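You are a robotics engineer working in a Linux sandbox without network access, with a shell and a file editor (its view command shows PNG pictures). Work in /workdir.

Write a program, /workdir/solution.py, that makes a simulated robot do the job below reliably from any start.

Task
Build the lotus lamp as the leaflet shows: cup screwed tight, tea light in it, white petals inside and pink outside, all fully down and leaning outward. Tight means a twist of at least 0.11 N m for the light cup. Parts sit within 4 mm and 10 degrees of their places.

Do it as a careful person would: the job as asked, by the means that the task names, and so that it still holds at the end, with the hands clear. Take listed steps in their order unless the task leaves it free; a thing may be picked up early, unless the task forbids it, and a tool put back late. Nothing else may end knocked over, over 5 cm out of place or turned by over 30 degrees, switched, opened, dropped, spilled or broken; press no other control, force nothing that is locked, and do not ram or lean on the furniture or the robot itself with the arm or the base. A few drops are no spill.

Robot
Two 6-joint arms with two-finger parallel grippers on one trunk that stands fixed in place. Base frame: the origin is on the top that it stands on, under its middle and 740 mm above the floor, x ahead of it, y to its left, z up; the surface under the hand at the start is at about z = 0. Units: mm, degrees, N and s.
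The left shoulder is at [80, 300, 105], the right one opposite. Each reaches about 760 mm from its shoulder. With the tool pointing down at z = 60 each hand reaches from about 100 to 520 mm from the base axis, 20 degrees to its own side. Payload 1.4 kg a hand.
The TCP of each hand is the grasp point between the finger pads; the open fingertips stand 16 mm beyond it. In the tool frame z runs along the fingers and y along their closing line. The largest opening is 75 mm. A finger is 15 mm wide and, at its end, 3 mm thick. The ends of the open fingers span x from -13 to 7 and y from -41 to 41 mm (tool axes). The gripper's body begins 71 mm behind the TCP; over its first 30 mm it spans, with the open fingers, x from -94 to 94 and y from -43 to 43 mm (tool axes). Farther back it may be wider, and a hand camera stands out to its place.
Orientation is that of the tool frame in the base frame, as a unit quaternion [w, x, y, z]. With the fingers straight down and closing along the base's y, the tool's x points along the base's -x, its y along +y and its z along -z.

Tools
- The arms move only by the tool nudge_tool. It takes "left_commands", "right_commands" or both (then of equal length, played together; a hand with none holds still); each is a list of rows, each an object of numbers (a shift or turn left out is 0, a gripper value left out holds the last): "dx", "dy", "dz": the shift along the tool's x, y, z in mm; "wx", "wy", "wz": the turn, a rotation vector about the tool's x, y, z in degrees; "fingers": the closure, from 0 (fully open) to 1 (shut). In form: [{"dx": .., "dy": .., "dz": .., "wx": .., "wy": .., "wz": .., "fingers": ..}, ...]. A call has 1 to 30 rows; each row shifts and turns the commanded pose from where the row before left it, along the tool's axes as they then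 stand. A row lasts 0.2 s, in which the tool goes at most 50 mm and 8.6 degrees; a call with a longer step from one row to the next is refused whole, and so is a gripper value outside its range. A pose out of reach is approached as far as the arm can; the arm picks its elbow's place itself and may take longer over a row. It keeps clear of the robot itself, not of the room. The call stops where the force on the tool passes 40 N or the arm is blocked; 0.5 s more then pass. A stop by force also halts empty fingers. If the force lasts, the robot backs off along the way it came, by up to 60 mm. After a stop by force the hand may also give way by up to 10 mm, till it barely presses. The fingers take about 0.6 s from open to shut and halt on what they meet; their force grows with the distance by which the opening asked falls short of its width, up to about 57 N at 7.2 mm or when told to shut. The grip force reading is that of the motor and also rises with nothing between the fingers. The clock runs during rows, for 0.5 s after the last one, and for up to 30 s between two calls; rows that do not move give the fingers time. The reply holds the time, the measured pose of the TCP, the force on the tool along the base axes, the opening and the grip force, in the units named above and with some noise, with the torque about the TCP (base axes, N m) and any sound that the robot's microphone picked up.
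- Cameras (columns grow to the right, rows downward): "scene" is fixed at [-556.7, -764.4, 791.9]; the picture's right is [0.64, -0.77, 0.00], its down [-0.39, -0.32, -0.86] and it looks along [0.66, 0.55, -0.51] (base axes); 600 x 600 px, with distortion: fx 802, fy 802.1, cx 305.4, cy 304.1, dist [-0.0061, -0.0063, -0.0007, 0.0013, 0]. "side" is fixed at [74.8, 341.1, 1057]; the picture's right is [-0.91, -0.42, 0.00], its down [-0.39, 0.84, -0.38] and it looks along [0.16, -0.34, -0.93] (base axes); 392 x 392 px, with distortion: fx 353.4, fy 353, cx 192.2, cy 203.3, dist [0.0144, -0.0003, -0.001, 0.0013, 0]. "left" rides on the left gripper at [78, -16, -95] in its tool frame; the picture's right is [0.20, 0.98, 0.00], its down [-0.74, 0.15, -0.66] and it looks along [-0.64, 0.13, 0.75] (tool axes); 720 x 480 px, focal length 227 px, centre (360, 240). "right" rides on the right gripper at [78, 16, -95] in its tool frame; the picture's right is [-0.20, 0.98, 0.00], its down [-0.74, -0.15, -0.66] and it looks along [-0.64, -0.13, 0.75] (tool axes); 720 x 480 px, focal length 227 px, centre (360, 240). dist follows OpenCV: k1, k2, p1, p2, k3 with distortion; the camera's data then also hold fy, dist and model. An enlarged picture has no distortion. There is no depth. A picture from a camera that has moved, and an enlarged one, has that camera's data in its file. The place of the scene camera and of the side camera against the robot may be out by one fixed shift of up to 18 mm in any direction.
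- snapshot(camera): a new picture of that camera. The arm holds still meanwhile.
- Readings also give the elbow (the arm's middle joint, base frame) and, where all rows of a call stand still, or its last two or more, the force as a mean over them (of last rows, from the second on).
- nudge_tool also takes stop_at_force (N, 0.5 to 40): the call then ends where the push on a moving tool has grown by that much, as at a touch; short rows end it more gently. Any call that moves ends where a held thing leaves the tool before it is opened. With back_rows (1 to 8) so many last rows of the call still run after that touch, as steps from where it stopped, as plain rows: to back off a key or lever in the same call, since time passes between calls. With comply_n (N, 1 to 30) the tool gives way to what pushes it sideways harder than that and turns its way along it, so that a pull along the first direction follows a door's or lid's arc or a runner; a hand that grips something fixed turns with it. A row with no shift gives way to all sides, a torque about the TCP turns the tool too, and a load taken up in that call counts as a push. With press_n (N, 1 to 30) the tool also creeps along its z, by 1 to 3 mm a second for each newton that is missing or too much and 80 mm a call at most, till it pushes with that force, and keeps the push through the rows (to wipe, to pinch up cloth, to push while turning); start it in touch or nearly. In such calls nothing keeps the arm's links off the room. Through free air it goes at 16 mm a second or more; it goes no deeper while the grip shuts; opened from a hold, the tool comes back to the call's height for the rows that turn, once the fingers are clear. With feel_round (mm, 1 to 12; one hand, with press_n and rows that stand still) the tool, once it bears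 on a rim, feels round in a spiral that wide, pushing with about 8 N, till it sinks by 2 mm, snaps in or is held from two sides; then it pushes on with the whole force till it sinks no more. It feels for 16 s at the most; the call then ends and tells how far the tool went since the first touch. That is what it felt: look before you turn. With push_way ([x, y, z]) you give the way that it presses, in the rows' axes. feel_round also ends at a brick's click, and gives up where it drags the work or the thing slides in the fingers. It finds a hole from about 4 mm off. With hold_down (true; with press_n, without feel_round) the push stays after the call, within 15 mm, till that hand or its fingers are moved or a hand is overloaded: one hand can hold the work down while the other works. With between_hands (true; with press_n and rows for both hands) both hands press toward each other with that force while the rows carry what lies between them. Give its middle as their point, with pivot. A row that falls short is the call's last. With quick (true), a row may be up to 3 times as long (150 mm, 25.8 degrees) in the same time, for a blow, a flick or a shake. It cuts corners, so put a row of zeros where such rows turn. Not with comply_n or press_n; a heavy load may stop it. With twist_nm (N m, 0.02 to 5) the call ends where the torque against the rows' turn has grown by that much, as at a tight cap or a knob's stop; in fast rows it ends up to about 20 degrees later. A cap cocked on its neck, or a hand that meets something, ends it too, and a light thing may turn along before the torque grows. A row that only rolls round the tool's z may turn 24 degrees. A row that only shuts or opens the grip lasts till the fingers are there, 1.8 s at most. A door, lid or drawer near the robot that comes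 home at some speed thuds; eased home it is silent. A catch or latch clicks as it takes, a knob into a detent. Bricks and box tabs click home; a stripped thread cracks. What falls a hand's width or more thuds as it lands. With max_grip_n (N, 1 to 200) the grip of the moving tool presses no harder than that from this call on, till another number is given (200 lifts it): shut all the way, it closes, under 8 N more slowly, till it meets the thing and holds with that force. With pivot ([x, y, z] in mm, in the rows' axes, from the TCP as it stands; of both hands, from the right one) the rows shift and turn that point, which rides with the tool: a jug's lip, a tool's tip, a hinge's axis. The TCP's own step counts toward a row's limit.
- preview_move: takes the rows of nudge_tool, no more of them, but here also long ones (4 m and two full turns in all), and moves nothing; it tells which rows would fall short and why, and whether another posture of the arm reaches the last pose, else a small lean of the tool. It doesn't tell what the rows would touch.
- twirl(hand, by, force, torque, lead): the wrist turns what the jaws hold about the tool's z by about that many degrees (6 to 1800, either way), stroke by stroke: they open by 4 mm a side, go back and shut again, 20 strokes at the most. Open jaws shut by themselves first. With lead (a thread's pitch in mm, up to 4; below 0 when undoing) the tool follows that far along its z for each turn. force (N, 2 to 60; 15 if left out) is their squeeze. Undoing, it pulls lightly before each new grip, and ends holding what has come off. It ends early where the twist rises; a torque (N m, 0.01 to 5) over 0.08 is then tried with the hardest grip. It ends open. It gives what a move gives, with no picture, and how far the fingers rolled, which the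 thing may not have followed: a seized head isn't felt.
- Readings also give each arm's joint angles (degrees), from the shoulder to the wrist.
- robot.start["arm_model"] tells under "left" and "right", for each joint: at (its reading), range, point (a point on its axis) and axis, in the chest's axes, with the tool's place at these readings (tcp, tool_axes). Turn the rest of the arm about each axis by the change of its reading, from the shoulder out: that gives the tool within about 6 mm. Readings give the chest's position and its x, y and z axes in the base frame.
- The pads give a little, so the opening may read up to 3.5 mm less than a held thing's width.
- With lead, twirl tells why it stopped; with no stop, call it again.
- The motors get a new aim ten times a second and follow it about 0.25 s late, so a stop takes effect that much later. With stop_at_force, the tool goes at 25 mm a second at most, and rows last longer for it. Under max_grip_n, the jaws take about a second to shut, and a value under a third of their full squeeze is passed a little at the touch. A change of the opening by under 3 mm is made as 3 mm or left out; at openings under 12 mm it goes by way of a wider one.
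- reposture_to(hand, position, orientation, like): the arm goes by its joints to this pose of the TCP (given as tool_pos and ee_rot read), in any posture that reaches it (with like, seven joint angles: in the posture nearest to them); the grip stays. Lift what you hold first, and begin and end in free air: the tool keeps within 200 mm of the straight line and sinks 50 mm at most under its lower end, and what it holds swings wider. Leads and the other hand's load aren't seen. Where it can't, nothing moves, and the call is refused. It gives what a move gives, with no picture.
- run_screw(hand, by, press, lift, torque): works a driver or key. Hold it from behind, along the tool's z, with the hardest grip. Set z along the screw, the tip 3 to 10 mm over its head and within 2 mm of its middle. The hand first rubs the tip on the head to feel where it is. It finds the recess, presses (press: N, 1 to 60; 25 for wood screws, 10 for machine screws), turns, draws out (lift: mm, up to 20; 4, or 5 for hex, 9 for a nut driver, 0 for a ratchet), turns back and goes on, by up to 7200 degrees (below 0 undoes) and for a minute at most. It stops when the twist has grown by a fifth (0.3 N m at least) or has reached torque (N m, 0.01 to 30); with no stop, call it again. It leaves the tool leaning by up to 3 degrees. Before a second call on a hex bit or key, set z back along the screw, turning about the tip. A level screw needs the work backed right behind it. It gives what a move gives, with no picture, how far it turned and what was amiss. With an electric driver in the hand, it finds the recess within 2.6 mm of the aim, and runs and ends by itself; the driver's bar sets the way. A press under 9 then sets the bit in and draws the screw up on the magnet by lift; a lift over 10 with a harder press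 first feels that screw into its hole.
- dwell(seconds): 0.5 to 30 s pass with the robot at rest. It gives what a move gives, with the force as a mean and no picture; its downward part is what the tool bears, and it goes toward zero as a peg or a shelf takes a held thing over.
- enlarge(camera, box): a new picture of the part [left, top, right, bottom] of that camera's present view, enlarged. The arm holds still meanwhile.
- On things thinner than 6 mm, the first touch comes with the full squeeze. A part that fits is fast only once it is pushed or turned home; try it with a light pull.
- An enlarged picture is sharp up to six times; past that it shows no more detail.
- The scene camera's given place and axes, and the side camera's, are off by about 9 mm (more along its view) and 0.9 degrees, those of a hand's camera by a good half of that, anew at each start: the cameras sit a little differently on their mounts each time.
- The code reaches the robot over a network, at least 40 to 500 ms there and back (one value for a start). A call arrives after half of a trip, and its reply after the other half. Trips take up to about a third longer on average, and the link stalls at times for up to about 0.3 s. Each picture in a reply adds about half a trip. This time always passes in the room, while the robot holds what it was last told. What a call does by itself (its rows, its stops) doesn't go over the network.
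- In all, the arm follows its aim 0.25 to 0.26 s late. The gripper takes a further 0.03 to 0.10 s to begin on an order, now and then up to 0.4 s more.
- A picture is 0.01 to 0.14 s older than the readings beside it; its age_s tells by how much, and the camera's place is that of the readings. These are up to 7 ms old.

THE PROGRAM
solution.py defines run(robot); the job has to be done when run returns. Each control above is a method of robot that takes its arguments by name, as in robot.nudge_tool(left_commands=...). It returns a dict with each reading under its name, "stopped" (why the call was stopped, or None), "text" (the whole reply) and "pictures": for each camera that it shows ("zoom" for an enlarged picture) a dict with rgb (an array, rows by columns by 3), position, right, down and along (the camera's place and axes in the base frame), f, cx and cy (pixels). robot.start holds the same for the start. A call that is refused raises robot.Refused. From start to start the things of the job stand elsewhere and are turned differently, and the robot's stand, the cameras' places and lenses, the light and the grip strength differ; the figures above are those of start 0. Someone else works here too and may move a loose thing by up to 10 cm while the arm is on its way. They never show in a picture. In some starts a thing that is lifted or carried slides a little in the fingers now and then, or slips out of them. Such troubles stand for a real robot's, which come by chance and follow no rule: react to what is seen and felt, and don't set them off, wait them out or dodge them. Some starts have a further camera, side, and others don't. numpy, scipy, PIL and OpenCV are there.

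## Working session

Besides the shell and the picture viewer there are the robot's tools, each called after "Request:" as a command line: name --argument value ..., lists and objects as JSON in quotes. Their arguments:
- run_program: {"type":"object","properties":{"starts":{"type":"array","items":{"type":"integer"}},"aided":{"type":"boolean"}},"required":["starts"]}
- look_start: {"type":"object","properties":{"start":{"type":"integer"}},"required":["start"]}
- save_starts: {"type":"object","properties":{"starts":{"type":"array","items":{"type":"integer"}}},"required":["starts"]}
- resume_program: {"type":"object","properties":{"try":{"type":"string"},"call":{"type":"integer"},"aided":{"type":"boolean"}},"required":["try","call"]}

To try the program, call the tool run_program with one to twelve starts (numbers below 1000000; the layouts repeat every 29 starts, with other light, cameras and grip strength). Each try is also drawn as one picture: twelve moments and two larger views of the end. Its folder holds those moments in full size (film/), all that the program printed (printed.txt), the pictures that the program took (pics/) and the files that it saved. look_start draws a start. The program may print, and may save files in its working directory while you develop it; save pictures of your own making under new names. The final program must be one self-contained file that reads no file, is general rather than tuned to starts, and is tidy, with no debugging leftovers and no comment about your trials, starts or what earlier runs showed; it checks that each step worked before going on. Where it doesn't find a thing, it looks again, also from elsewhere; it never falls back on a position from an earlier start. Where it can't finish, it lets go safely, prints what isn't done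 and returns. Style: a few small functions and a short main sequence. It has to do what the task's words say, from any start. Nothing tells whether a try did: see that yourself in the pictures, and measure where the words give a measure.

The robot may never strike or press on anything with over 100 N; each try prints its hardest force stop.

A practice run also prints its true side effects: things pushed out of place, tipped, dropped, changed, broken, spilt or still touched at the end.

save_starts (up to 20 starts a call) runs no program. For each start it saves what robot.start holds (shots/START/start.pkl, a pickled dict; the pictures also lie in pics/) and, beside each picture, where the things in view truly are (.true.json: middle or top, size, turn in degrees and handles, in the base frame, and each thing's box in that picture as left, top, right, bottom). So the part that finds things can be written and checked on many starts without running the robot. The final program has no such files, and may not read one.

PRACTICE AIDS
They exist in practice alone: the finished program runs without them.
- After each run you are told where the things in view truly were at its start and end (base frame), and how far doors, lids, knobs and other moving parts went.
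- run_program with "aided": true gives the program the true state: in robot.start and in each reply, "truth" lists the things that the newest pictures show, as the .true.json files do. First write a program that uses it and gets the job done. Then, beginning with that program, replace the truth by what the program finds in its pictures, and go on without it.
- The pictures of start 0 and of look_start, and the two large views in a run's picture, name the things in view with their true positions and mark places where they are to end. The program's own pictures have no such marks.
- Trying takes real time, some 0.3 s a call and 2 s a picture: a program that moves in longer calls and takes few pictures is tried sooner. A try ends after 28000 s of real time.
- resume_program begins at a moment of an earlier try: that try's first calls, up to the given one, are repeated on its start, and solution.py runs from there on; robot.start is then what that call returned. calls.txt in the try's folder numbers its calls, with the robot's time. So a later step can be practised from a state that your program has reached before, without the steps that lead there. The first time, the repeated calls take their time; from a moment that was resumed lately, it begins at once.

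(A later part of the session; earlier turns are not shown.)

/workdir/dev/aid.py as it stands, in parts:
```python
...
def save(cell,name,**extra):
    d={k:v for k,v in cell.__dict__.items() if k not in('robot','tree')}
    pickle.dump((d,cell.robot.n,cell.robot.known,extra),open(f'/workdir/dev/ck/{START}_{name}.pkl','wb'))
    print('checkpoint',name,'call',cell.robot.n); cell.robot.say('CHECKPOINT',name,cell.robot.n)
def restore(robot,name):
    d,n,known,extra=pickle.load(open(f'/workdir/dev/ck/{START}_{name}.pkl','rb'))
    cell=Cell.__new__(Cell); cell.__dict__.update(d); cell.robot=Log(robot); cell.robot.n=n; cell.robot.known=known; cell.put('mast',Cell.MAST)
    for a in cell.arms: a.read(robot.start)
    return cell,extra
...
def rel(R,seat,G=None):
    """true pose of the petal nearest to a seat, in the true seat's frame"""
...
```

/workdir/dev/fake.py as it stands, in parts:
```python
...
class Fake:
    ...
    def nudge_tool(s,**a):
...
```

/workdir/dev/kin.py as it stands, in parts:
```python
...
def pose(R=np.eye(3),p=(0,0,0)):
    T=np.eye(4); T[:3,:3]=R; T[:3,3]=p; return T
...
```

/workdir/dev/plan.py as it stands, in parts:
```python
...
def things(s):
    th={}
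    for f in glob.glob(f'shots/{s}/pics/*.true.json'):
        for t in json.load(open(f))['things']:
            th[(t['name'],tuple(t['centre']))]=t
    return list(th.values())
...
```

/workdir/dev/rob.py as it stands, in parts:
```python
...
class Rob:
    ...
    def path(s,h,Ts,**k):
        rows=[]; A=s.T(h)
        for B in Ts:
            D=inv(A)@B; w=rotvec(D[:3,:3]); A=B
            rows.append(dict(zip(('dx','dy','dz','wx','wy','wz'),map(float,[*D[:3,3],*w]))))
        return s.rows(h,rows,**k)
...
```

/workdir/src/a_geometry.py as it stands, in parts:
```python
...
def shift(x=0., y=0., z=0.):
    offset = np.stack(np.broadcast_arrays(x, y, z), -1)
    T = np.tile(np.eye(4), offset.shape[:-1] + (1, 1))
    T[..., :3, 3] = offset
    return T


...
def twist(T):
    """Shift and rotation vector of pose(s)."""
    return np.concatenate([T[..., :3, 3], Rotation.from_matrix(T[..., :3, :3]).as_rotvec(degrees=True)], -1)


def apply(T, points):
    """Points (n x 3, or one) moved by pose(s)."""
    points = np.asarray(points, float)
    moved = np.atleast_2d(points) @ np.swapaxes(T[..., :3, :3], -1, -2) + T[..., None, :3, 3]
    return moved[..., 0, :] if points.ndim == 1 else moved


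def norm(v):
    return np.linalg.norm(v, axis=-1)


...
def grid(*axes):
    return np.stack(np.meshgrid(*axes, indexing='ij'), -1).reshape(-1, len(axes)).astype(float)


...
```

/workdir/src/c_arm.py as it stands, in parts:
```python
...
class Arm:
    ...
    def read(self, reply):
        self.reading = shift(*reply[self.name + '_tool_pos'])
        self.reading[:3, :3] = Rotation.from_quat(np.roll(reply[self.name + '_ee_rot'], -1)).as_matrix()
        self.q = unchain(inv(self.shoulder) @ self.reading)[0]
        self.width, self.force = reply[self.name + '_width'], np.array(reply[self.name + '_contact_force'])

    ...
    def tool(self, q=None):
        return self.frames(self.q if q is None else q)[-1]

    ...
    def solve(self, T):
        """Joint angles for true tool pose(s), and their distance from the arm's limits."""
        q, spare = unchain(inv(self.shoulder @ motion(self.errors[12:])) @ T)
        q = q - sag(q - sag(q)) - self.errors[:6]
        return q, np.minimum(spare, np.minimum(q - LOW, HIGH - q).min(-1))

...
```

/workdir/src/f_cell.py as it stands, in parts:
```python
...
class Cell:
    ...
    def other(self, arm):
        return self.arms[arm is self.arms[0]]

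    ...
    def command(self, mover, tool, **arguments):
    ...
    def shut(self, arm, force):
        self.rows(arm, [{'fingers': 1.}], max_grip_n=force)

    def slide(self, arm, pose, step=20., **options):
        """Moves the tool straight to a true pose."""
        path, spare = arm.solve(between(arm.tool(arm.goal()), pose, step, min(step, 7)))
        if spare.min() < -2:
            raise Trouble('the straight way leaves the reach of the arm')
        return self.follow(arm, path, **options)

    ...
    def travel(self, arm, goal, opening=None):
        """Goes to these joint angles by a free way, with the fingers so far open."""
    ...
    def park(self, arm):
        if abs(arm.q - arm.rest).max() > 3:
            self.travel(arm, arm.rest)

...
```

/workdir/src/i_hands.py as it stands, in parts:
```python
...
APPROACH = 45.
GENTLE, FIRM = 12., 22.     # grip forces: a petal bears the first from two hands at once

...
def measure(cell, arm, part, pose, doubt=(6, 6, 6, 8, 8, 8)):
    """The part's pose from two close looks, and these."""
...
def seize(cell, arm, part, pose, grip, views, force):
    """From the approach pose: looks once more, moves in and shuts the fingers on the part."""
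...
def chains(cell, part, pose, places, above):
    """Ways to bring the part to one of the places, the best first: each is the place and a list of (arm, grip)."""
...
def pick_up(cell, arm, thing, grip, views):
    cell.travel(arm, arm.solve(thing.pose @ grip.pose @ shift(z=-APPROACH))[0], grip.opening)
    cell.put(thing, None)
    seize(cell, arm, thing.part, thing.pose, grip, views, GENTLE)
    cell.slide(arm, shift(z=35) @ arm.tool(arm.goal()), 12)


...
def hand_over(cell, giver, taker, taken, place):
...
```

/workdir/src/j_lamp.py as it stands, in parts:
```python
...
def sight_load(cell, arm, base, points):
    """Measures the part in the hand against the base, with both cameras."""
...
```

```bash
cd /workdir; for r in 021 022 023 024 025 026 027; do echo == $r; cat runs/${r}_start0/printed.txt | cut -c1-200; done; grep -v '^    lag' runs/020_start0/log.txt | sed -n 18,30p | cut -c1-200
cat > solution.py <<'E'
def run(robot):
    def show(r): print(r['left_width'],r['left_finger_force'],r['right_width'],r['right_finger_force'],r['left_tool_pos'],r['left_contact_force'],r['left_moment'],r['right_contact_force'],r['right_moment'])
    show(robot.nudge_tool(left_commands=[{'fingers':1-12.5/75}],max_grip_n=200))
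    show(robot.nudge_tool(left_commands=[{'fingers':1-4.5/75}]))
    show(robot.dwell(seconds=1))
E
```

```text
== 021
-31.5, 183.4]
right_ee_rot: [0.037, 0.5, 0.828, 0.253]
right_contact_force: [1.0, -0.5, 0.1]
right_mean force: [0.2, 0.38, 0.31]
right_moment: [-0.01, -0.03, 0.02]
right_width: 16.6
right_finger_force: 21.0
right_joint angles: [31.9, 2.3, 0.0, 97.8, 51.6, 81.0, 96.4]
right_elbow: [86.0, -284.0, 368.9]
chest position: [0.0, 0.1, 105.0]
chest axes: [[1.0, 0.0, 0.0], [0.0, 1.0, 0.0], [0.0, 0.0, 1.0]]
== 022
5.0 23.2 [0.1, -0.9, -0.3] [0.4, -0.1, 0.9] ["left joints allow a turn about the tool's z of: [140.0, -90.0]"]
5.0 22.3 [-0.1, -0.4, -1.3] [0.7, 0.6, 0.4] []
== 023
12.6 0.2 [330.7, -5.3, 188.4] [0.1, 0.2, -0.7] [0.0, 0.2, 0.4] []
5.8 14.1 [330.9, -3.8, 186.2] [-0.1, -0.9, -1.1] [2.1, 2.2, 1.6] []
5.8 13.5 [330.8, -3.8, 186.1] [0.4, -1.6, 0.1] [1.9, 2.8, 1.7] []
== 024
12.6 0.2 [330.7, -5.3, 188.4] [0.1, 0.2, -0.7] [0.0, 0.2, 0.4] []
3.6 57.3 [330.4, -4.9, 185.9] [-0.4, 0.0, -1.1] [-3.4, -3.0, -3.6] []
3.2 57.1 [330.4, -5.0, 185.9] [-0.2, -0.9, -0.5] [-1.9, -2.0, -2.2] []
== 025
12.6 0.2 [330.7, -5.3, 188.4] [0.1, 0.2, -0.7] [0.0, 0.2, 0.4] []
5.0 22.8 [331.1, -3.5, 186.3] [-0.4, -0.6, -1.1] [0.5, 0.3, 0.3] []
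5.0 22.3 [331.1, -3.6, 186.2] [0.2, -1.2, 0.1] [0.4, 1.0, 0.4] []
== 026
5.8 12.5 22.4 [330.6, -4.3, 185.7] [-0.6, 1.5, -0.3] [1.5, 1.7, 0.8] []
5.8 12.3 22.1 [330.6, -4.3, 185.8] [-0.6, 2.2, 0.4] [1.0, 0.6, 0.4] []
5.8 11.5 0.1 [330.6, -4.4, 185.9] [-0.7, 1.0, 0.6] [-2.1, -0.8, -1.4] ["right joints allow a turn about the tool's z of: [20.0, -220.0]"]
5.4 21.6 0.0 [330.6, -4.7, 185.9] [1.5, -2.3, 0.4] [2.5, 0.6, 0.9] []
5.4 21.7 0.1 [330.6, -4.7, 185.8] [0.2, -2.4, 0.5] [1.5, 1.5, 0.4] []
== 027
5.8 12.5 22.4 [330.6, -4.3, 185.7] [-0.6, 1.5, -0.3] [1.5, 1.7, 0.8] []
5.8 12.3 22.1 [330.6, -4.3, 185.8] [-0.6, 2.2, 0.4] [1.0, 0.6, 0.4] []
5.8 11.5 0.1 [330.6, -4.4, 185.9] [-0.7, 1.0, 0.6] [-2.1, -0.8, -1.4] ["right joints allow a turn about the tool's z of: [20.0, -220.0]"]
5.0 31.6 0.0 [330.6, -4.7, 185.9] [1.5, -2.3, 0.4] [2.5, 0.6, 0.9] []
5.0 31.6 0.1 [330.6, -4.7, 185.8] [0.2, -2.4, 0.5] [1.5, 1.5, 0.4] []
#200 t=346.6 nudge_tool left n=1  [404.7, 31.2, 191.9] F [-0.4, -0.4, 0.4] M [-0.01, 0.0, -0.01] w 19.8 0.1 
#201 t=352.9 nudge_tool left n=28  [285.5, 9.9, 190.5] F [-0.7, 3.4, -1.4] M [-0.01, -0.03, 0.0] w 19.8 0.0 
    fit white petal [197, 199, 202] moved [-0.42  3.22 -2.15 -0.03 -0.26 -0.13] share 0.70 n 159
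#203 t=354.5 nudge_tool left n=4  [319.6, -1.1, 188.3] F [-2.6, 2.4, 0.1] M [0.07, -0.01, 0.05] w 19.8 0.0 
#204 t=355.7 nudge_tool left n=3  [329.5, -3.8, 188.8] F [-1.0, 1.1, -0.3] M [0.01, -0.07, 0.05] w 19.8 0.1 
#205 t=356.5 nudge_tool left n=1  [330.6, -4.7, 188.2] F [-1.6, 3.1, -0.9] M [0.03, 0.0, -0.02] w 19.8 0.0 
#206 t=357.8 nudge_tool left n=1 {'max_grip_n': 40} [331.2, -3.6, 186.1] F [-1.3, -2.1, -0.1] M [0.05, -0.04, -0.03] w 4.7 36.0 
#207 t=358.8 nudge_tool right n=1  [359.6, -32.7, 183.3] F [-2.2, -0.3, -1.9] M [0.0, -0.01, -0.01] w 29.5 0.0 
#208 t=360.2 nudge_tool right n=4  [347.8, -48.9, 222.2] F [0.3, 1.5, -2.5] M [-0.01, -0.03, -0.07] w 29.5 0.1 
#209 t=363.0 nudge_tool right n=11  [246.0, -483.6, 231.1] F [2.4, -0.3, 2.0] M [0.07, 0.03, 0.01] w 29.5 0.2 
#210 t=367.0 nudge_tool left n=16  [348.6, -7.0, 144.1] F [-2.9, 3.3, -2.5] M [-0.03, 0.05, -0.02] w 4.7 34.4 
#211 t=368.2 nudge_tool left n=3  [349.0, -7.6, 128.2] F [1.3, -1.0, 1.5] M [0.04, 0.03, 0.05] w 4.7 34.8 
#213 t=372.0 nudge_tool right n=14  [319.5, -77.4, 93.1] F [1.3, -0.1, 0.9] M [-0.04, -0.03, 0.06] w 29.5 0.1 
```

Request:
resume_program --try "028_start0" --call 205

```text
start 0: the program ran to its end; ended at 361 s after 3 calls; force stops 0; side effects: lo inner2 broken; lo inner2 is still touched; picture: runs/031_start0/film.png
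truly, at the start (base frame, mm): lotus base middle [387.0, 7.0, 32.0], turned 94.0 degrees; lotus petal middle [273.0, 288.0, 24.0], turned -112.0 degrees; lotus petal middle [301.0, 412.0, 4.0], turned 36.0 degrees; lotus petal middle [165.0, -50.0, 4.0], turned -142.0 degrees; lotus petal middle [499.0, 151.0, 4.0], turned 177.0 degrees; lotus petal middle [349.0, 134.0, 23.0], turned -2.0 degrees; lotus petal middle [531.0, -272.0, 4.0], turned -66.0 degrees; lotus petal middle [104.0, -152.0, 11.0], turned 57.0 degrees; lotus petal middle [401.0, -358.0, 11.0], turned -80.0 degrees; lotus petal middle [206.0, -285.0, 4.0], turned 92.0 degrees; lotus petal middle [206.0, -148.0, 11.0], turned -162.0 degrees; battery tea light middle [248.0, 9.0, 23.0], turned -107.0 degrees; light cup middle [195.0, 187.0, 14.0], turned -120.0 degrees; petal rack middle [347.0, 225.0, 14.0], turned -90.0 degrees; petal rack middle [347.0, -225.0, 14.0], turned -90.0 degrees; tail feather middle [407.0, -457.0, 10.0], turned -2.0 degrees
truly, at the end (base frame, mm): lotus base middle [387.0, 8.0, 32.0], turned 93.0 degrees; lotus petal middle [273.0, 288.0, 24.0], turned -112.0 degrees; lotus petal middle [301.0, 412.0, 4.0], turned 36.0 degrees; lotus petal middle [165.0, -50.0, 4.0], turned -142.0 degrees; lotus petal middle [499.0, 151.0, 4.0], turned 177.0 degrees; lotus petal middle [348.0, 134.0, 23.0], turned -2.0 degrees; lotus petal middle [531.0, -272.0, 4.0], turned -66.0 degrees; lotus petal middle [104.0, -152.0, 11.0], turned 57.0 degrees; lotus petal middle [347.0, -15.0, 188.0], turned -157.0 degrees; lotus petal middle [206.0, -285.0, 4.0], turned 92.0 degrees; lotus petal middle [206.0, -148.0, 11.0], turned -162.0 degrees; battery tea light middle [386.0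, 8.0, 92.0], turned -103.0 degrees; light cup middle [387.0, 8.0, 67.0], turned 149.0 degrees; petal rack middle [347.0, -225.0, 14.0], turned -90.0 degrees; leaflet middle [646.0, 0.0, 133.0], turned -90.0 degrees; petal rack middle [347.0, 225.0, 14.0], turned -90.0 degrees
12.6 0.2 16.9 13.0 [328.0, -5.1, 186.5] [-1.1, 1.8, -0.8] [-0.02, -0.05, 0.03] [0.4, 0.6, 0.6] [0.0, 0.01, 0.0]
4.3 48.3 16.9 13.0 [328.4, -5.1, 186.4] [0.0, -1.8, -0.7] [0.1, 0.02, -0.04] [0.6, 0.0, -0.9] [0.0, -0.02, 0.0]
4.0 46.0 16.9 14.1 [328.3, -5.2, 186.3] [0.3, -2.3, 0.4] [0.01, -0.08, -0.07] [0.9, 1.3, 0.2] [-0.02, 0.05, 0.04]
```

```bash
cd /workdir; cat > solution.py <<'E'
def run(robot):
    def show(r): print(r['left_width'],r['left_finger_force'],r['right_width'],r['right_finger_force'],r['left_tool_pos'],r['left_contact_force'],r['left_moment'],r['right_contact_force'],r['right_moment'])
    show(robot.nudge_tool(left_commands=[{'fingers':1-12.5/75}]))
    show(robot.nudge_tool(left_commands=[{'fingers':1}],max_grip_n=5))
    show(robot.dwell(seconds=1))
E
```

```text
(no output)
```

Request:
resume_program --try "028_start0" --call 205

```text
start 0: the program ran to its end; ended at 362 s after 3 calls; force stops 0; side effects: lo inner2 is still touched; picture: runs/032_start0/film.png
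truly, at the start (base frame, mm): lotus base middle [387.0, 7.0, 32.0], turned 94.0 degrees; lotus petal middle [273.0, 288.0, 24.0], turned -112.0 degrees; lotus petal middle [301.0, 412.0, 4.0], turned 36.0 degrees; lotus petal middle [165.0, -50.0, 4.0], turned -142.0 degrees; lotus petal middle [499.0, 151.0, 4.0], turned 177.0 degrees; lotus petal middle [349.0, 134.0, 23.0], turned -2.0 degrees; lotus petal middle [531.0, -272.0, 4.0], turned -66.0 degrees; lotus petal middle [104.0, -152.0, 11.0], turned 57.0 degrees; lotus petal middle [401.0, -358.0, 11.0], turned -80.0 degrees; lotus petal middle [206.0, -285.0, 4.0], turned 92.0 degrees; lotus petal middle [206.0, -148.0, 11.0], turned -162.0 degrees; battery tea light middle [248.0, 9.0, 23.0], turned -107.0 degrees; light cup middle [195.0, 187.0, 14.0], turned -120.0 degrees; petal rack middle [347.0, 225.0, 14.0], turned -90.0 degrees; petal rack middle [347.0, -225.0, 14.0], turned -90.0 degrees; tail feather middle [407.0, -457.0, 10.0], turned -2.0 degrees
truly, at the end (base frame, mm): lotus base middle [387.0, 8.0, 32.0], turned 93.0 degrees; lotus petal middle [273.0, 288.0, 24.0], turned -112.0 degrees; lotus petal middle [301.0, 412.0, 4.0], turned 36.0 degrees; lotus petal middle [165.0, -50.0, 4.0], turned -142.0 degrees; lotus petal middle [499.0, 151.0, 4.0], turned 177.0 degrees; lotus petal middle [348.0, 134.0, 23.0], turned -2.0 degrees; lotus petal middle [531.0, -272.0, 4.0], turned -66.0 degrees; lotus petal middle [104.0, -152.0, 11.0], turned 57.0 degrees; lotus petal middle [347.0, -16.0, 188.0], turned -157.0 degrees; lotus petal middle [206.0, -285.0, 4.0], turned 92.0 degrees; lotus petal middle [206.0, -148.0, 11.0], turned -162.0 degrees; battery tea light middle [386.0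, 8.0, 92.0], turned -103.0 degrees; light cup middle [387.0, 8.0, 67.0], turned 149.0 degrees; petal rack middle [347.0, -225.0, 14.0], turned -90.0 degrees; leaflet middle [646.0, 0.0, 133.0], turned -90.0 degrees; petal rack middle [347.0, 225.0, 14.0], turned -90.0 degrees
13.7 0.2 16.9 13.0 [328.2, -5.4, 187.2] [-1.1, 1.8, -0.9] [-0.02, -0.05, 0.02] [0.4, 0.6, 0.6] [0.0, 0.01, 0.0]
5.8 7.4 16.9 13.3 [328.2, -5.4, 186.4] [-1.5, 3.6, 0.4] [-0.02, -0.01, -0.02] [1.1, 0.9, 0.2] [0.0, 0.04, 0.03]
5.8 7.1 16.9 12.9 [328.2, -5.4, 186.4] [-1.7, 2.2, -0.5] [-0.03, -0.01, 0.03] [1.1, 0.6, 0.6] [0.0, 0.04, 0.05]
```

```bash
cd /workdir; cat > solution.py <<'E'
def run(robot):
    def show(r): print(r['left_width'],r['left_finger_force'],r['right_width'],r['right_finger_force'],r['left_tool_pos'],r['left_contact_force'],r['left_moment'],r['right_contact_force'],r['right_moment'])
    show(robot.nudge_tool(left_commands=[{'fingers':1}],max_grip_n=5))
    show(robot.nudge_tool(right_commands=[{'fingers':.6}]))
    show(robot.nudge_tool(left_commands=[{'fingers':1}],max_grip_n=20))
    show(robot.nudge_tool(left_commands=[{'fingers':1}],max_grip_n=200))
    show(robot.dwell(seconds=1))
    show(robot.nudge_tool(left_commands=[{'fingers':1}],max_grip_n=12))
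E
```

```text
(no output)
```

Request:
resume_program --try "028_start0" --call 205

```text
start 0: the program ran to its end; ended at 366 s after 6 calls; force stops 0; side effects: lo inner2 broken; lo inner2 is still touched; picture: runs/033_start0/film.png
truly, at the start (base frame, mm): lotus base middle [387.0, 7.0, 32.0], turned 94.0 degrees; lotus petal middle [273.0, 288.0, 24.0], turned -112.0 degrees; lotus petal middle [301.0, 412.0, 4.0], turned 36.0 degrees; lotus petal middle [165.0, -50.0, 4.0], turned -142.0 degrees; lotus petal middle [499.0, 151.0, 4.0], turned 177.0 degrees; lotus petal middle [349.0, 134.0, 23.0], turned -2.0 degrees; lotus petal middle [531.0, -272.0, 4.0], turned -66.0 degrees; lotus petal middle [104.0, -152.0, 11.0], turned 57.0 degrees; lotus petal middle [401.0, -358.0, 11.0], turned -80.0 degrees; lotus petal middle [206.0, -285.0, 4.0], turned 92.0 degrees; lotus petal middle [206.0, -148.0, 11.0], turned -162.0 degrees; battery tea light middle [248.0, 9.0, 23.0], turned -107.0 degrees; light cup middle [195.0, 187.0, 14.0], turned -120.0 degrees; petal rack middle [347.0, 225.0, 14.0], turned -90.0 degrees; petal rack middle [347.0, -225.0, 14.0], turned -90.0 degrees; tail feather middle [407.0, -457.0, 10.0], turned -2.0 degrees
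truly, at the end (base frame, mm): lotus base middle [387.0, 8.0, 32.0], turned 93.0 degrees; lotus petal middle [273.0, 288.0, 24.0], turned -112.0 degrees; lotus petal middle [301.0, 412.0, 4.0], turned 36.0 degrees; lotus petal middle [165.0, -50.0, 4.0], turned -142.0 degrees; lotus petal middle [499.0, 151.0, 4.0], turned 177.0 degrees; lotus petal middle [348.0, 134.0, 23.0], turned -2.0 degrees; lotus petal middle [531.0, -272.0, 4.0], turned -66.0 degrees; lotus petal middle [104.0, -152.0, 11.0], turned 57.0 degrees; lotus petal middle [347.0, -15.0, 188.0], turned -157.0 degrees; lotus petal middle [206.0, -285.0, 4.0], turned 92.0 degrees; lotus petal middle [206.0, -148.0, 11.0], turned -162.0 degrees; battery tea light middle [386.0, 8.0, 92.0], turned -103.0 degrees; light cup middle [387.0, 8.0, 67.0], turned 149.0 degrees; petal rack middle [347.0, -225.0, 14.0], turned -90.0 degrees; leaflet middle [646.0, 0.0, 133.0], turned -90.0 degrees; petal rack middle [347.0, 225.0, 14.0], turned -90.0 degrees
5.8 7.7 16.9 12.9 [328.5, -5.3, 186.4] [0.2, -0.4, -0.3] [0.01, -0.06, 0.02] [0.4, 0.6, 0.6] [-0.03, 0.02, 0.0]
5.8 7.0 29.9 0.0 [328.5, -5.3, 186.4] [-0.1, -0.1, 0.2] [0.0, 0.04, 0.02] [0.3, 0.3, 0.8] [0.0, 0.0, 0.0]
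5.4 20.6 29.9 0.0 [328.5, -5.2, 186.4] [-0.2, -0.2, 0.6] [-0.01, 0.0, -0.02] [0.4, 0.3, -0.2] [0.0, 0.0, 0.01]
3.6 57.4 29.9 0.1 [328.5, -5.2, 186.4] [0.0, -0.9, 0.8] [-0.01, 0.01, -0.03] [-0.1, 0.3, 1.1] [0.0, -0.02, 0.01]
3.6 56.9 29.9 0.1 [328.5, -5.2, 186.4] [0.4, 0.4, 0.9] [-0.01, 0.0, -0.02] [-0.4, 0.1, -0.4] [0.01, -0.01, 0.05]
4.3 14.3 29.9 0.1 [328.5, -5.2, 186.4] [-0.5, 0.3, 0.1] [-0.03, 0.0, 0.05] [0.3, 0.9, -0.4] [0.01, 0.04, -0.01]
```

```bash
cd /workdir; cat dev/plan.py | head -40; python3 -c "
import cv2,numpy as np,glob
ims=[]
for s in (0,4,10,19):
    fs=sorted(glob.glob(f'shots/{s}/pics/*.png')); print(fs)
    ims.append(cv2.imread([f for f in fs if 'scene' in f][0]))
cv2.imwrite('dev/v.png',np.vstack([np.hstack(ims[:2]),np.hstack(ims[2:])]))
"
```

```text
import json,pickle,glob,numpy as np,cv2
def things(s):
    th={}
    for f in glob.glob(f'shots/{s}/pics/*.true.json'):
        for t in json.load(open(f))['things']:
            th[(t['name'],tuple(t['centre']))]=t
    return list(th.values())
if __name__=='__main__':
  ims=[]
  for s in range(30):
    im=np.full((220,380,3),255,np.uint8)
    P=lambda x,y:(int(200-y/4),int(190-x/4))
    if s<29:
      for t in things(s):
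        x,y,z=t['centre']; a=np.radians(t['yaw']); R=np.array([[np.cos(a),-np.sin(a)],[np.sin(a),np.cos(a)]])
        if t['name']=='lotus petal':
            col=(255,0,128) if t['size'][0]>50 else (100,100,100)
            d=R@[0,45]
            cv2.line(im,P(x-d[0],y-d[1]),P(x+d[0],y+d[1]),col,3 if z<15 else 6)
        elif t['name'] in('lotus base','light cup','battery tea light'):
            cv2.circle(im,P(x,y),int(t['size'][0]/8),{'lotus base':(0,150,0),'light cup':(200,150,0),'battery tea light':(0,0,255)}[t['name']],2)
        else:
            w,h=t['size'][:2]
            pts=[P(*(np.array([x,y])+R@[i*w/2,j*h/2])) for i,j in((1,1),(1,-1),(-1,-1),(-1,1))]
            cv2.polylines(im,[np.array(pts)],True,(150,100,50) if 'rack' in t['name'] else (0,200,200),1)
      for sy in(300,-300): cv2.circle(im,P(60,sy),10,(0,0,0),-1)
      cv2.putText(im,str(s),(5,20),0,.7,(0,0,0),2)
    cv2.rectangle(im,(0,0),(379,219),(0,0,0))
    ims.append(im)
  cv2.imwrite('dev/plan.png',np.vstack([np.hstack(ims[i*5:i*5+5]) for i in range(6)])[...,::-1])
['shots/0/pics/000_left.png', 'shots/0/pics/000_right.png', 'shots/0/pics/000_scene.png', 'shots/0/pics/000_side.png']
['shots/4/pics/000_left.png', 'shots/4/pics/000_right.png', 'shots/4/pics/000_scene.png', 'shots/4/pics/000_side.png']
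['shots/10/pics/000_left.png', 'shots/10/pics/000_right.png', 'shots/10/pics/000_scene.png', 'shots/10/pics/000_side.png']
['shots/19/pics/000_left.png', 'shots/19/pics/000_right.png', 'shots/19/pics/000_scene.png', 'shots/19/pics/000_side.png']
```

View /workdir/dev/v.png

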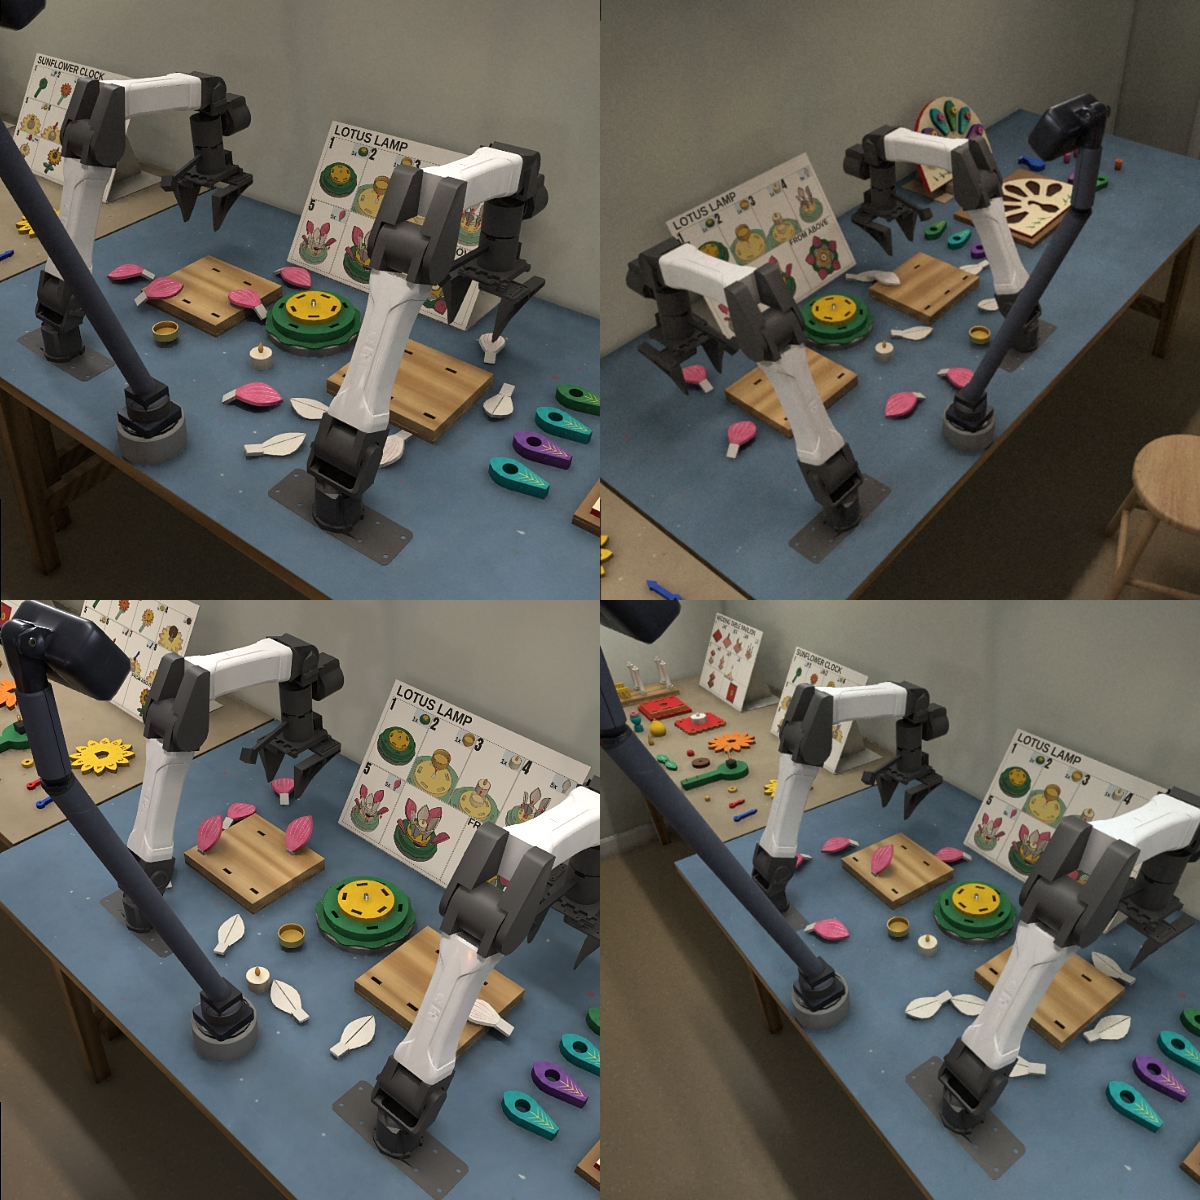

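View /workdir/dev/plan.png

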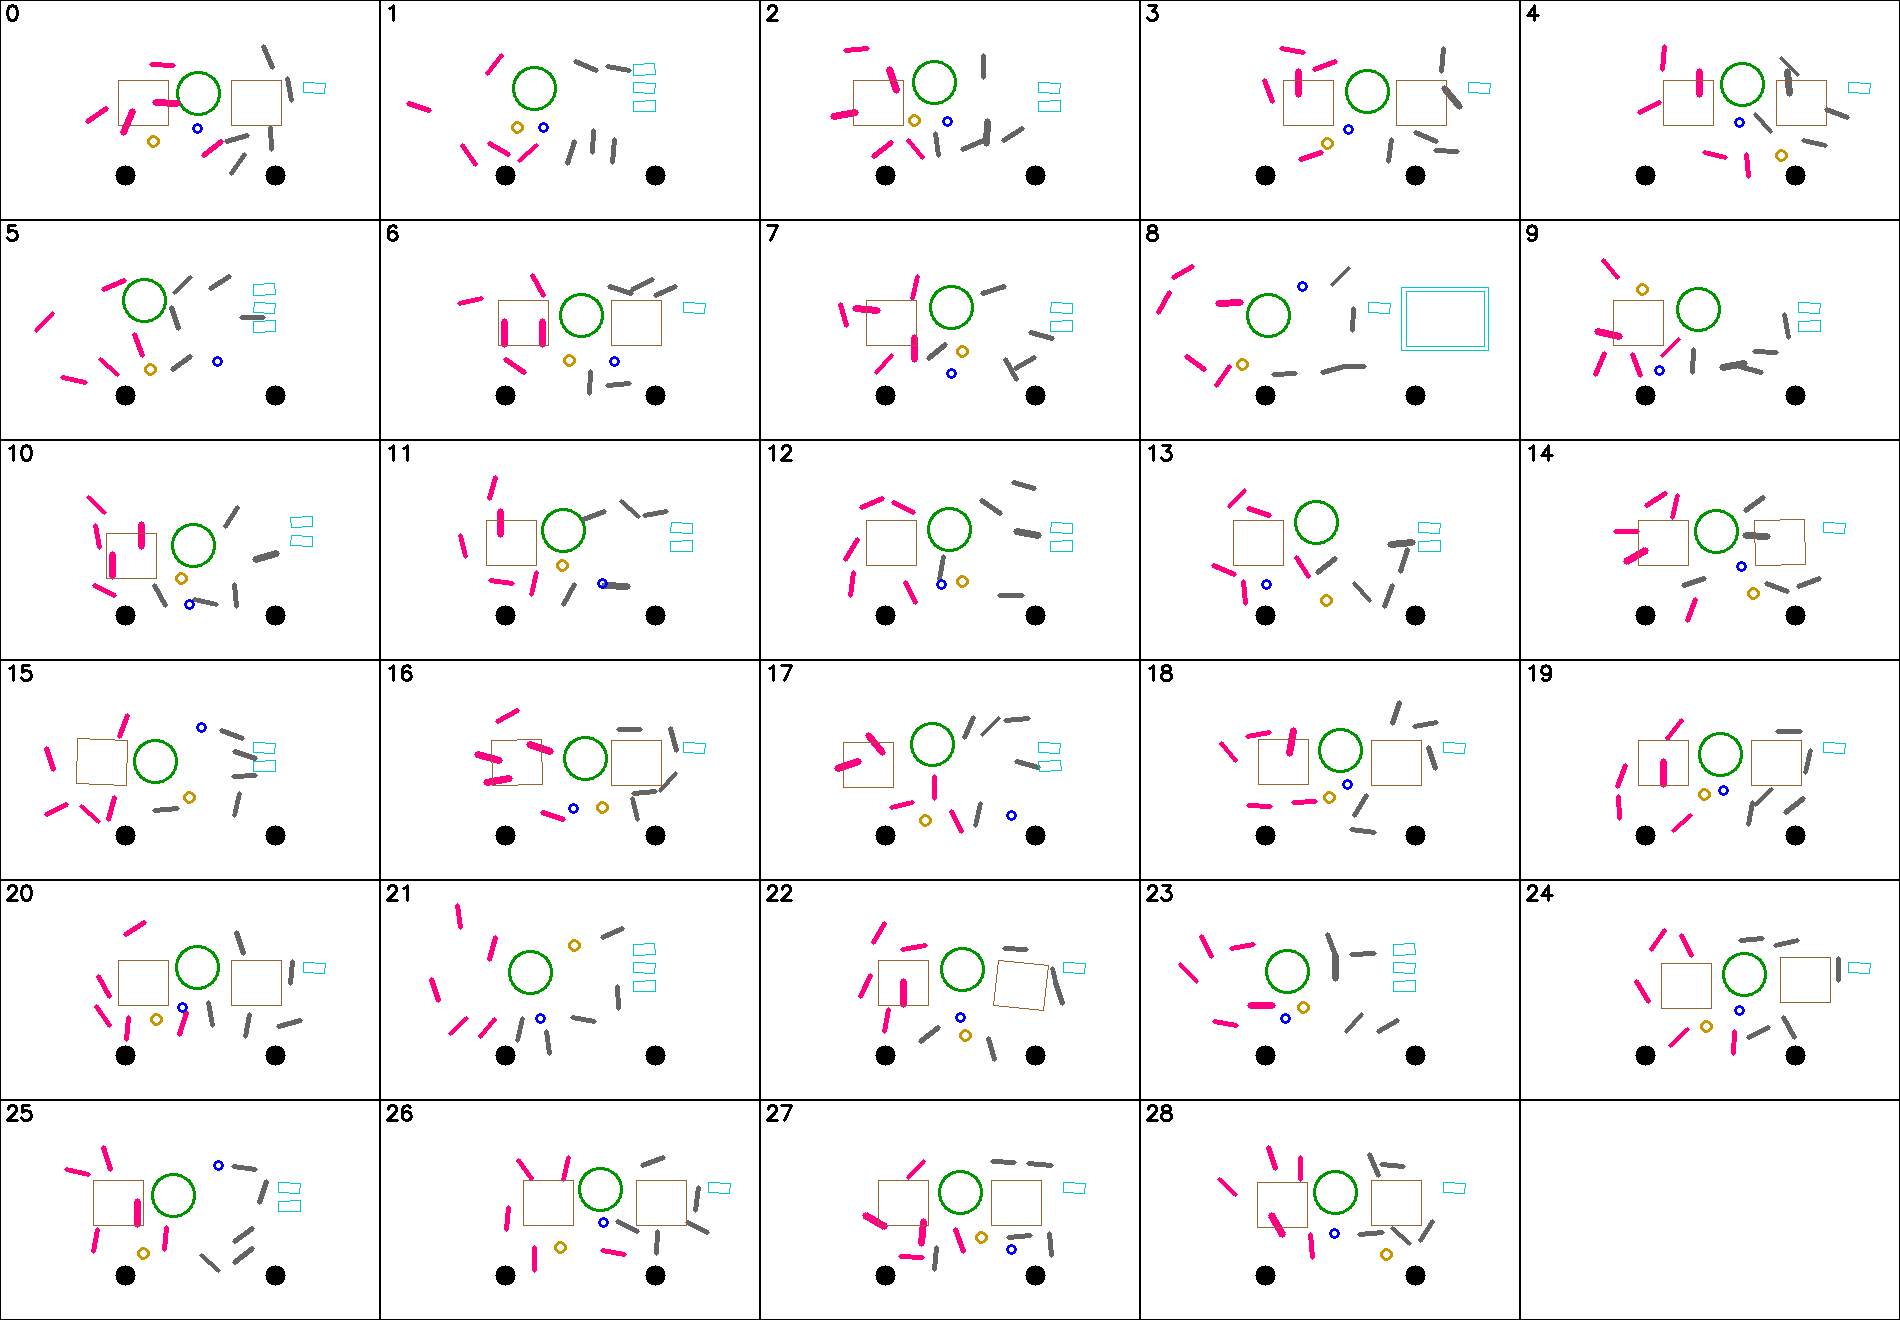

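```bash
cd /workdir; python3 - <<'E'
import re
p='src/i_hands.py'; s=open(p).read()
s=s.replace("GENTLE, FIRM = 12., 22.     # grip forces: a petal bears the first from two hands at once","GENTLE, FIRM = 5., 19.     # grip forces: the first closes slowly, as a petal would not bear the jolt")
s=s.replace("""    seize(cell, arm, thing.part, thing.pose, grip, views, GENTLE)
""","""    seize(cell, arm, thing.part, thing.pose, grip, views, GENTLE)
    cell.shut(arm, FIRM)
""")
open(p,'w').write(s)
E
cat > solution.py <<'E'
import sys
sys.path.insert(0,'/workdir/dev')
from aid import *
def run(robot):
    cell,X=restore(robot,'light'); R=cell.robot; base=X['base']; G=X['G']; things=X['things']
    L,Rt=cell.arms; cell.park(L)
    t=min(things,key=lambda t:norm(t.pose[:2,3]-(442,-354))); things.remove(t); part=t.part
    t.pose,views=measure(cell,Rt,part,t.pose); cell.put(t,None)
    places={i:base@s@shift(z=-SLOT_DEPTH) for i,s in enumerate(part.slots)}
    c,key,steps,pl=next(chains(cell,part,t.pose,places,45)); print(c,key,[(a.name,g.name) for a,g in steps])
    cell.put(t,apply(t.pose,part.skin))
    pick_up(cell,steps[0][0],t,steps[0][1],views)
    hand_over(cell,steps[0][0],*steps[1],pl)
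    arm,grip=steps[-1]; seat=places[key]; cell.shut(arm,FIRM)
    cell.park(cell.other(arm))
    at=lambda z,x=0,y=0: seat@shift(x,y,z)@inv(arm.hold)
    cell.travel(arm,arm.solve(at(45))[0]); cell.slide(arm,at(27),6)
    tab=apply(seat,grid((-9,0,9),(-3,3),(21,30,45)))
    f,views,fs=sight_load(cell,arm,base,tab); print('rel',twist(inv(seat)@f.pose),f.share,rel(R,seat))
    save(cell,'hover',base=base,G=G,things=things,seat=seat,who=arm.name)
    for x,y in ((2.5,2.5),(-2,-3)):
        cell.slide(arm,at(27,x,y),3); cell.slide(arm,at(21,x,y),3); print(twist(inv(seat)@arm.tool()@arm.hold).round(1),arm.force,*rel(R,seat))
        r=cell.command(arm,'nudge_tool',**{arm.name+'_commands':[{'dz':0.}]*3},press_n=4,feel_round=5,push_way=(-arm.tool()[2,:3]).tolist())
        print(r['stopped'],twist(inv(seat)@arm.tool()@arm.hold).round(1),arm.force,*rel(R,seat))
        arm.aim=arm.reading
        cell.slide(arm,shift(z=27-twist(inv(seat)@arm.tool()@arm.hold)[2])@arm.tool(),3)
E
```

```text
(no output)
```

Request:
resume_program --try "019_start0" --call 180 --aided true

```text
start 0: the program ran to its end; ended at 406 s after 50 calls; force stops 0; side effects: lo inner2 broken; lo inner2 is still touched; picture: runs/034_start0/film.png
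truly, at the start (base frame, mm): lotus base middle [387.0, 7.0, 32.0], turned 94.0 degrees; lotus petal middle [273.0, 288.0, 24.0], turned -112.0 degrees; lotus petal middle [301.0, 412.0, 4.0], turned 36.0 degrees; lotus petal middle [165.0, -50.0, 4.0], turned -142.0 degrees; lotus petal middle [499.0, 151.0, 4.0], turned 177.0 degrees; lotus petal middle [349.0, 134.0, 23.0], turned -2.0 degrees; lotus petal middle [531.0, -272.0, 4.0], turned -66.0 degrees; lotus petal middle [104.0, -152.0, 11.0], turned 57.0 degrees; lotus petal middle [401.0, -358.0, 11.0], turned -80.0 degrees; lotus petal middle [206.0, -285.0, 4.0], turned 92.0 degrees; lotus petal middle [206.0, -148.0, 11.0], turned -162.0 degrees; battery tea light middle [248.0, 9.0, 23.0], turned -107.0 degrees; light cup middle [195.0, 187.0, 14.0], turned -120.0 degrees; petal rack middle [347.0, 225.0, 14.0], turned -90.0 degrees; petal rack middle [347.0, -225.0, 14.0], turned -90.0 degrees; tail feather middle [407.0, -457.0, 10.0], turned -2.0 degrees
truly, at the end (base frame, mm): lotus base middle [387.0, 8.0, 32.0], turned 93.0 degrees; lotus petal middle [273.0, 288.0, 24.0], turned -112.0 degrees; lotus petal middle [301.0, 412.0, 4.0], turned 36.0 degrees; lotus petal middle [165.0, -50.0, 4.0], turned -142.0 degrees; lotus petal middle [499.0, 151.0, 4.0], turned 177.0 degrees; lotus petal middle [348.0, 134.0, 23.0], turned -2.0 degrees; lotus petal middle [531.0, -272.0, 4.0], turned -66.0 degrees; lotus petal middle [104.0, -152.0, 11.0], turned 57.0 degrees; lotus petal middle [360.0, -20.0, 99.0], turned 136.0 degrees; lotus petal middle [206.0, -285.0, 4.0], turned 92.0 degrees; lotus petal middle [206.0, -148.0, 11.0], turned -162.0 degrees; battery tea light middle [387.0, 8.0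, 92.0], turned -103.0 degrees; light cup middle [387.0, 8.0, 67.0], turned 149.0 degrees; petal rack middle [347.0, -225.0, 14.0], turned -90.0 degrees; leaflet middle [646.0, 0.0, 133.0], turned -90.0 degrees; petal rack middle [347.0, 225.0, 14.0], turned -90.0 degrees
5.320632957861294 3 [('right', 'tab edges'), ('left', 'blade faces')]
rel [-0.19 -0.28 30.18 -3.94 -1.51 -3.79] 0.4418604651162791 ('centre off', [-2.2, 1.0, 28.3], 'yaw', 2, 'tilt', 3)
checkpoint hover call 218
[ 2.1  2.  22.  -0.3  0.3 -0. ] [ 0.9 -0.7  2. ] centre off [0.6, 1.3, 20.3] yaw 6 tilt 3
stopped in row 3 (left hand): it sank and bears again, or is held from two sides; the commanded pose is now the measured one [-3.6  0.   2.4 -0.2  2.3  0.2] [-1.2  0.9  1.8] centre off [-1.9, -1.8, 0.3] yaw 6 tilt 2
[-0.7 -2.6 21.5 -0.2 -0.1  0. ] [ 0.8 -0.8  1.4] centre off [-0.8, -5.3, 20.3] yaw 7 tilt 4
None [-10.8  -5.   19.9  -0.2   3.7  -0.4] [0.1 1.4 5.7] centre off [-8.4, -8.2, 19.3] yaw 7 tilt 2
```

```bash
cd /workdir; grep -v '^    lag' runs/034_start0/log.txt | tail -22 | cut -c1-420
```

```text
#208 t=360.5 nudge_tool right n=4  [348.2, -47.3, 221.7] F [-0.3, 0.1, -2.9] M [0.0, -0.05, 0.01] w 29.5 0.1 
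#209 t=361.8 nudge_tool left n=1 {'max_grip_n': 19.0} [327.5, -1.6, 181.7] F [0.4, -1.0, -0.6] M [-0.03, -0.05, 0.02] w 4.3 16.1 
#210 t=364.6 nudge_tool right n=11  [246.9, -483.7, 231.3] F [1.1, -1.6, 1.8] M [0.04, -0.03, 0.0] w 29.5 0.1 
#211 t=368.6 nudge_tool left n=17  [348.2, -8.6, 148.6] F [0.1, -0.3, 0.9] M [0.02, 0.02, -0.03] w 4.3 15.6 
#212 t=369.8 nudge_tool left n=3  [347.6, -7.7, 129.0] F [-0.1, 0.3, 1.5] M [0.08, 0.04, -0.06] w 4.3 15.5 
#214 t=373.0 nudge_tool right n=11  [333.5, -110.4, 94.8] F [-1.1, -0.2, 1.5] M [-0.06, 0.02, 0.03] w 29.5 0.1 
#216 t=375.4 nudge_tool right n=8  [401.5, -54.8, 99.1] F [-6.1, -3.1, -2.3] M [0.0, -0.03, -0.01] w 29.5 0.0 
    fit base [213] moved [-0.21 -0.67  0.23 -0.1  -0.1   0.28] share 0.71 n 193 shifts [0.]
    fit base [215] moved [-0.81 -1.99 -0.56  0.02  0.02 -0.09] share 0.83 n 229 shifts [0.]
    fit base [217] moved [-2.43  0.03 -0.39 -0.06  0.03  0.06] share 0.77 n 191 shifts [0.]
    fit white petal [213, 215, 217] moved [-1.41  2.38  0.92 -3.81 -1.77 -3.79] share 0.44 n 95 shifts [0.2 0.1 0.2]
CHECKPOINT hover 218
#219 t=376.8 nudge_tool left n=2  [345.3, -4.5, 123.6] F [1.8, -3.4, 1.2] M [0.06, 0.02, -0.01] w 4.3 16.1 
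#220 t=377.8 nudge_tool left n=2  [345.3, -4.5, 119.5] F [0.9, -0.7, 2.0] M [0.05, 0.04, -0.01] w 4.3 15.8 
#222 t=382.8 nudge_tool left n=3 {'press_n': 4, 'feel_round': 5, 'push_way': [0.7163472171765993, -0.24914021052848076, 0.6517482795843544]} [349.0, -6.2, 98.9] F [-1.2, 0.9, 1.8] M [0.01, 0.01, -0.03] w 4.3 15.3 STOP stopped in row 3 (left hand): it sank and bears again, or is held from two sides; the commanded pose is now the measured one
    | the left tool went since the first touch: [1.9, 0.1, -18.2] | stopped in row 3 (left hand): it sank and bears again, or is held from two sides; the commanded pose is now the measured one
#224 t=385.4 nudge_tool left n=9  [348.3, -5.9, 121.8] F [-0.4, 0.0, -2.3] M [-0.06, -0.04, -0.01] w 4.3 15.9 
#225 t=386.4 nudge_tool left n=2  [352.0, -3.4, 124.0] F [-3.4, 2.7, -1.6] M [-0.05, -0.06, 0.03] w 4.3 15.9 
#226 t=387.4 nudge_tool left n=2  [351.0, -4.0, 119.1] F [0.8, -0.8, 1.4] M [0.03, 0.01, -0.02] w 4.3 15.7 
#228 t=404.8 nudge_tool left n=3 {'press_n': 4, 'feel_round': 5, 'push_way': [0.7122484205982714, -0.24557680479822774, 0.6575668941639025]} [356.7, -7.2, 115.8] F [0.1, 1.4, 5.7] M [-0.05, 0.01, -0.01] w 4.3 15.1 
    | the left tool went since the first touch: [5.5, -2.4, -1.6]
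#230 t=406.1 nudge_tool left n=3  [354.8, -5.1, 117.4] F [-0.7, 3.0, -0.3] M [-0.15, -0.11, -0.07] w 4.3 15.3 
```

```bash
cd /workdir; grep -v '^    lag' runs/034_start0/log.txt | sed -n 8,26p | cut -c1-200
```

```text
#189 t=329.6 nudge_tool right n=3  [427.3, -357.4, 31.6] F [-1.0, 0.3, 1.5] M [0.02, 0.08, -0.03] w 30.2 0.2 
#190 t=330.9 nudge_tool right n=3  [432.2, -355.9, 22.3] F [2.5, -2.0, 3.5] M [-0.01, 0.07, 0.04] w 30.2 0.1 
#191 t=331.7 nudge_tool right n=1  [432.1, -355.6, 24.1] F [3.6, -0.4, -1.3] M [0.01, -0.01, 0.01] w 30.2 0.0 
#192 t=333.3 nudge_tool right n=1 {'max_grip_n': 5.0} [432.3, -355.6, 24.2] F [0.4, 0.6, -0.3] M [0.03, -0.05, -0.03] w 17.6 2.9 
#193 t=334.1 nudge_tool right n=1 {'max_grip_n': 19.0} [432.3, -355.8, 24.3] F [-1.1, 0.8, 0.6] M [-0.02, -0.07, -0.01] w 16.9 15.5 
#194 t=335.3 nudge_tool right n=3  [432.8, -355.4, 58.2] F [-0.5, 0.1, -2.8] M [0.02, -0.05, -0.01] w 16.9 15.0 
#195 t=339.4 nudge_tool right n=17  [359.0, -31.3, 183.7] F [-1.8, -1.4, -3.3] M [0.04, -0.02, 0.05] w 16.9 15.7 
#196 t=342.6 nudge_tool left n=12  [391.9, 32.2, 215.6] F [-5.5, 2.6, -4.0] M [-0.02, -0.07, -0.07] w 49.7 0.0 
#198 t=344.1 nudge_tool left n=4  [406.9, 15.5, 235.1] F [3.9, -1.6, 3.5] M [0.04, 0.07, 0.04] w 49.7 0.0 
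    fit white petal [197, 199] moved [ 0.52 -6.8  -0.98  4.74  0.49 -0.48] share 0.83 n 118 shifts [0.8 1. ]
#200 t=346.7 nudge_tool left n=1  [407.2, 15.3, 236.9] F [-0.4, 0.8, 0.2] M [-0.02, 0.0, -0.01] w 19.8 0.1 
#201 t=352.3 nudge_tool left n=24  [283.3, 9.1, 183.8] F [-0.8, 0.8, 1.3] M [0.03, 0.0, -0.04] w 19.8 0.1 
#203 t=353.7 nudge_tool left n=3  [317.6, 2.1, 183.0] F [-1.7, 2.1, -2.9] M [0.02, -0.03, 0.04] w 19.8 0.1 
#204 t=354.9 nudge_tool left n=3  [327.2, 0.2, 183.2] F [-2.0, 3.7, -0.8] M [0.02, -0.03, 0.05] w 19.8 0.0 
#205 t=355.9 nudge_tool left n=1  [327.8, -1.1, 182.2] F [-1.0, -0.9, -3.7] M [-0.06, 0.01, -0.02] w 19.8 0.0 
#206 t=358.0 nudge_tool left n=1 {'max_grip_n': 5.0} [327.6, -1.8, 182.0] F [0.8, -1.2, 1.1] M [0.01, -0.02, -0.05] w 4.7 6.6 
#207 t=359.0 nudge_tool right n=1  [357.5, -31.5, 182.2] F [2.5, 0.2, 0.8] M [-0.03, 0.0, 0.03] w 29.5 0.1 
#208 t=360.5 nudge_tool right n=4  [348.2, -47.3, 221.7] F [-0.3, 0.1, -2.9] M [0.0, -0.05, 0.01] w 29.5 0.1 
#209 t=361.8 nudge_tool left n=1 {'max_grip_n': 19.0} [327.5, -1.6, 181.7] F [0.4, -1.0, -0.6] M [-0.03, -0.05, 0.02] w 4.3 16.1 
```

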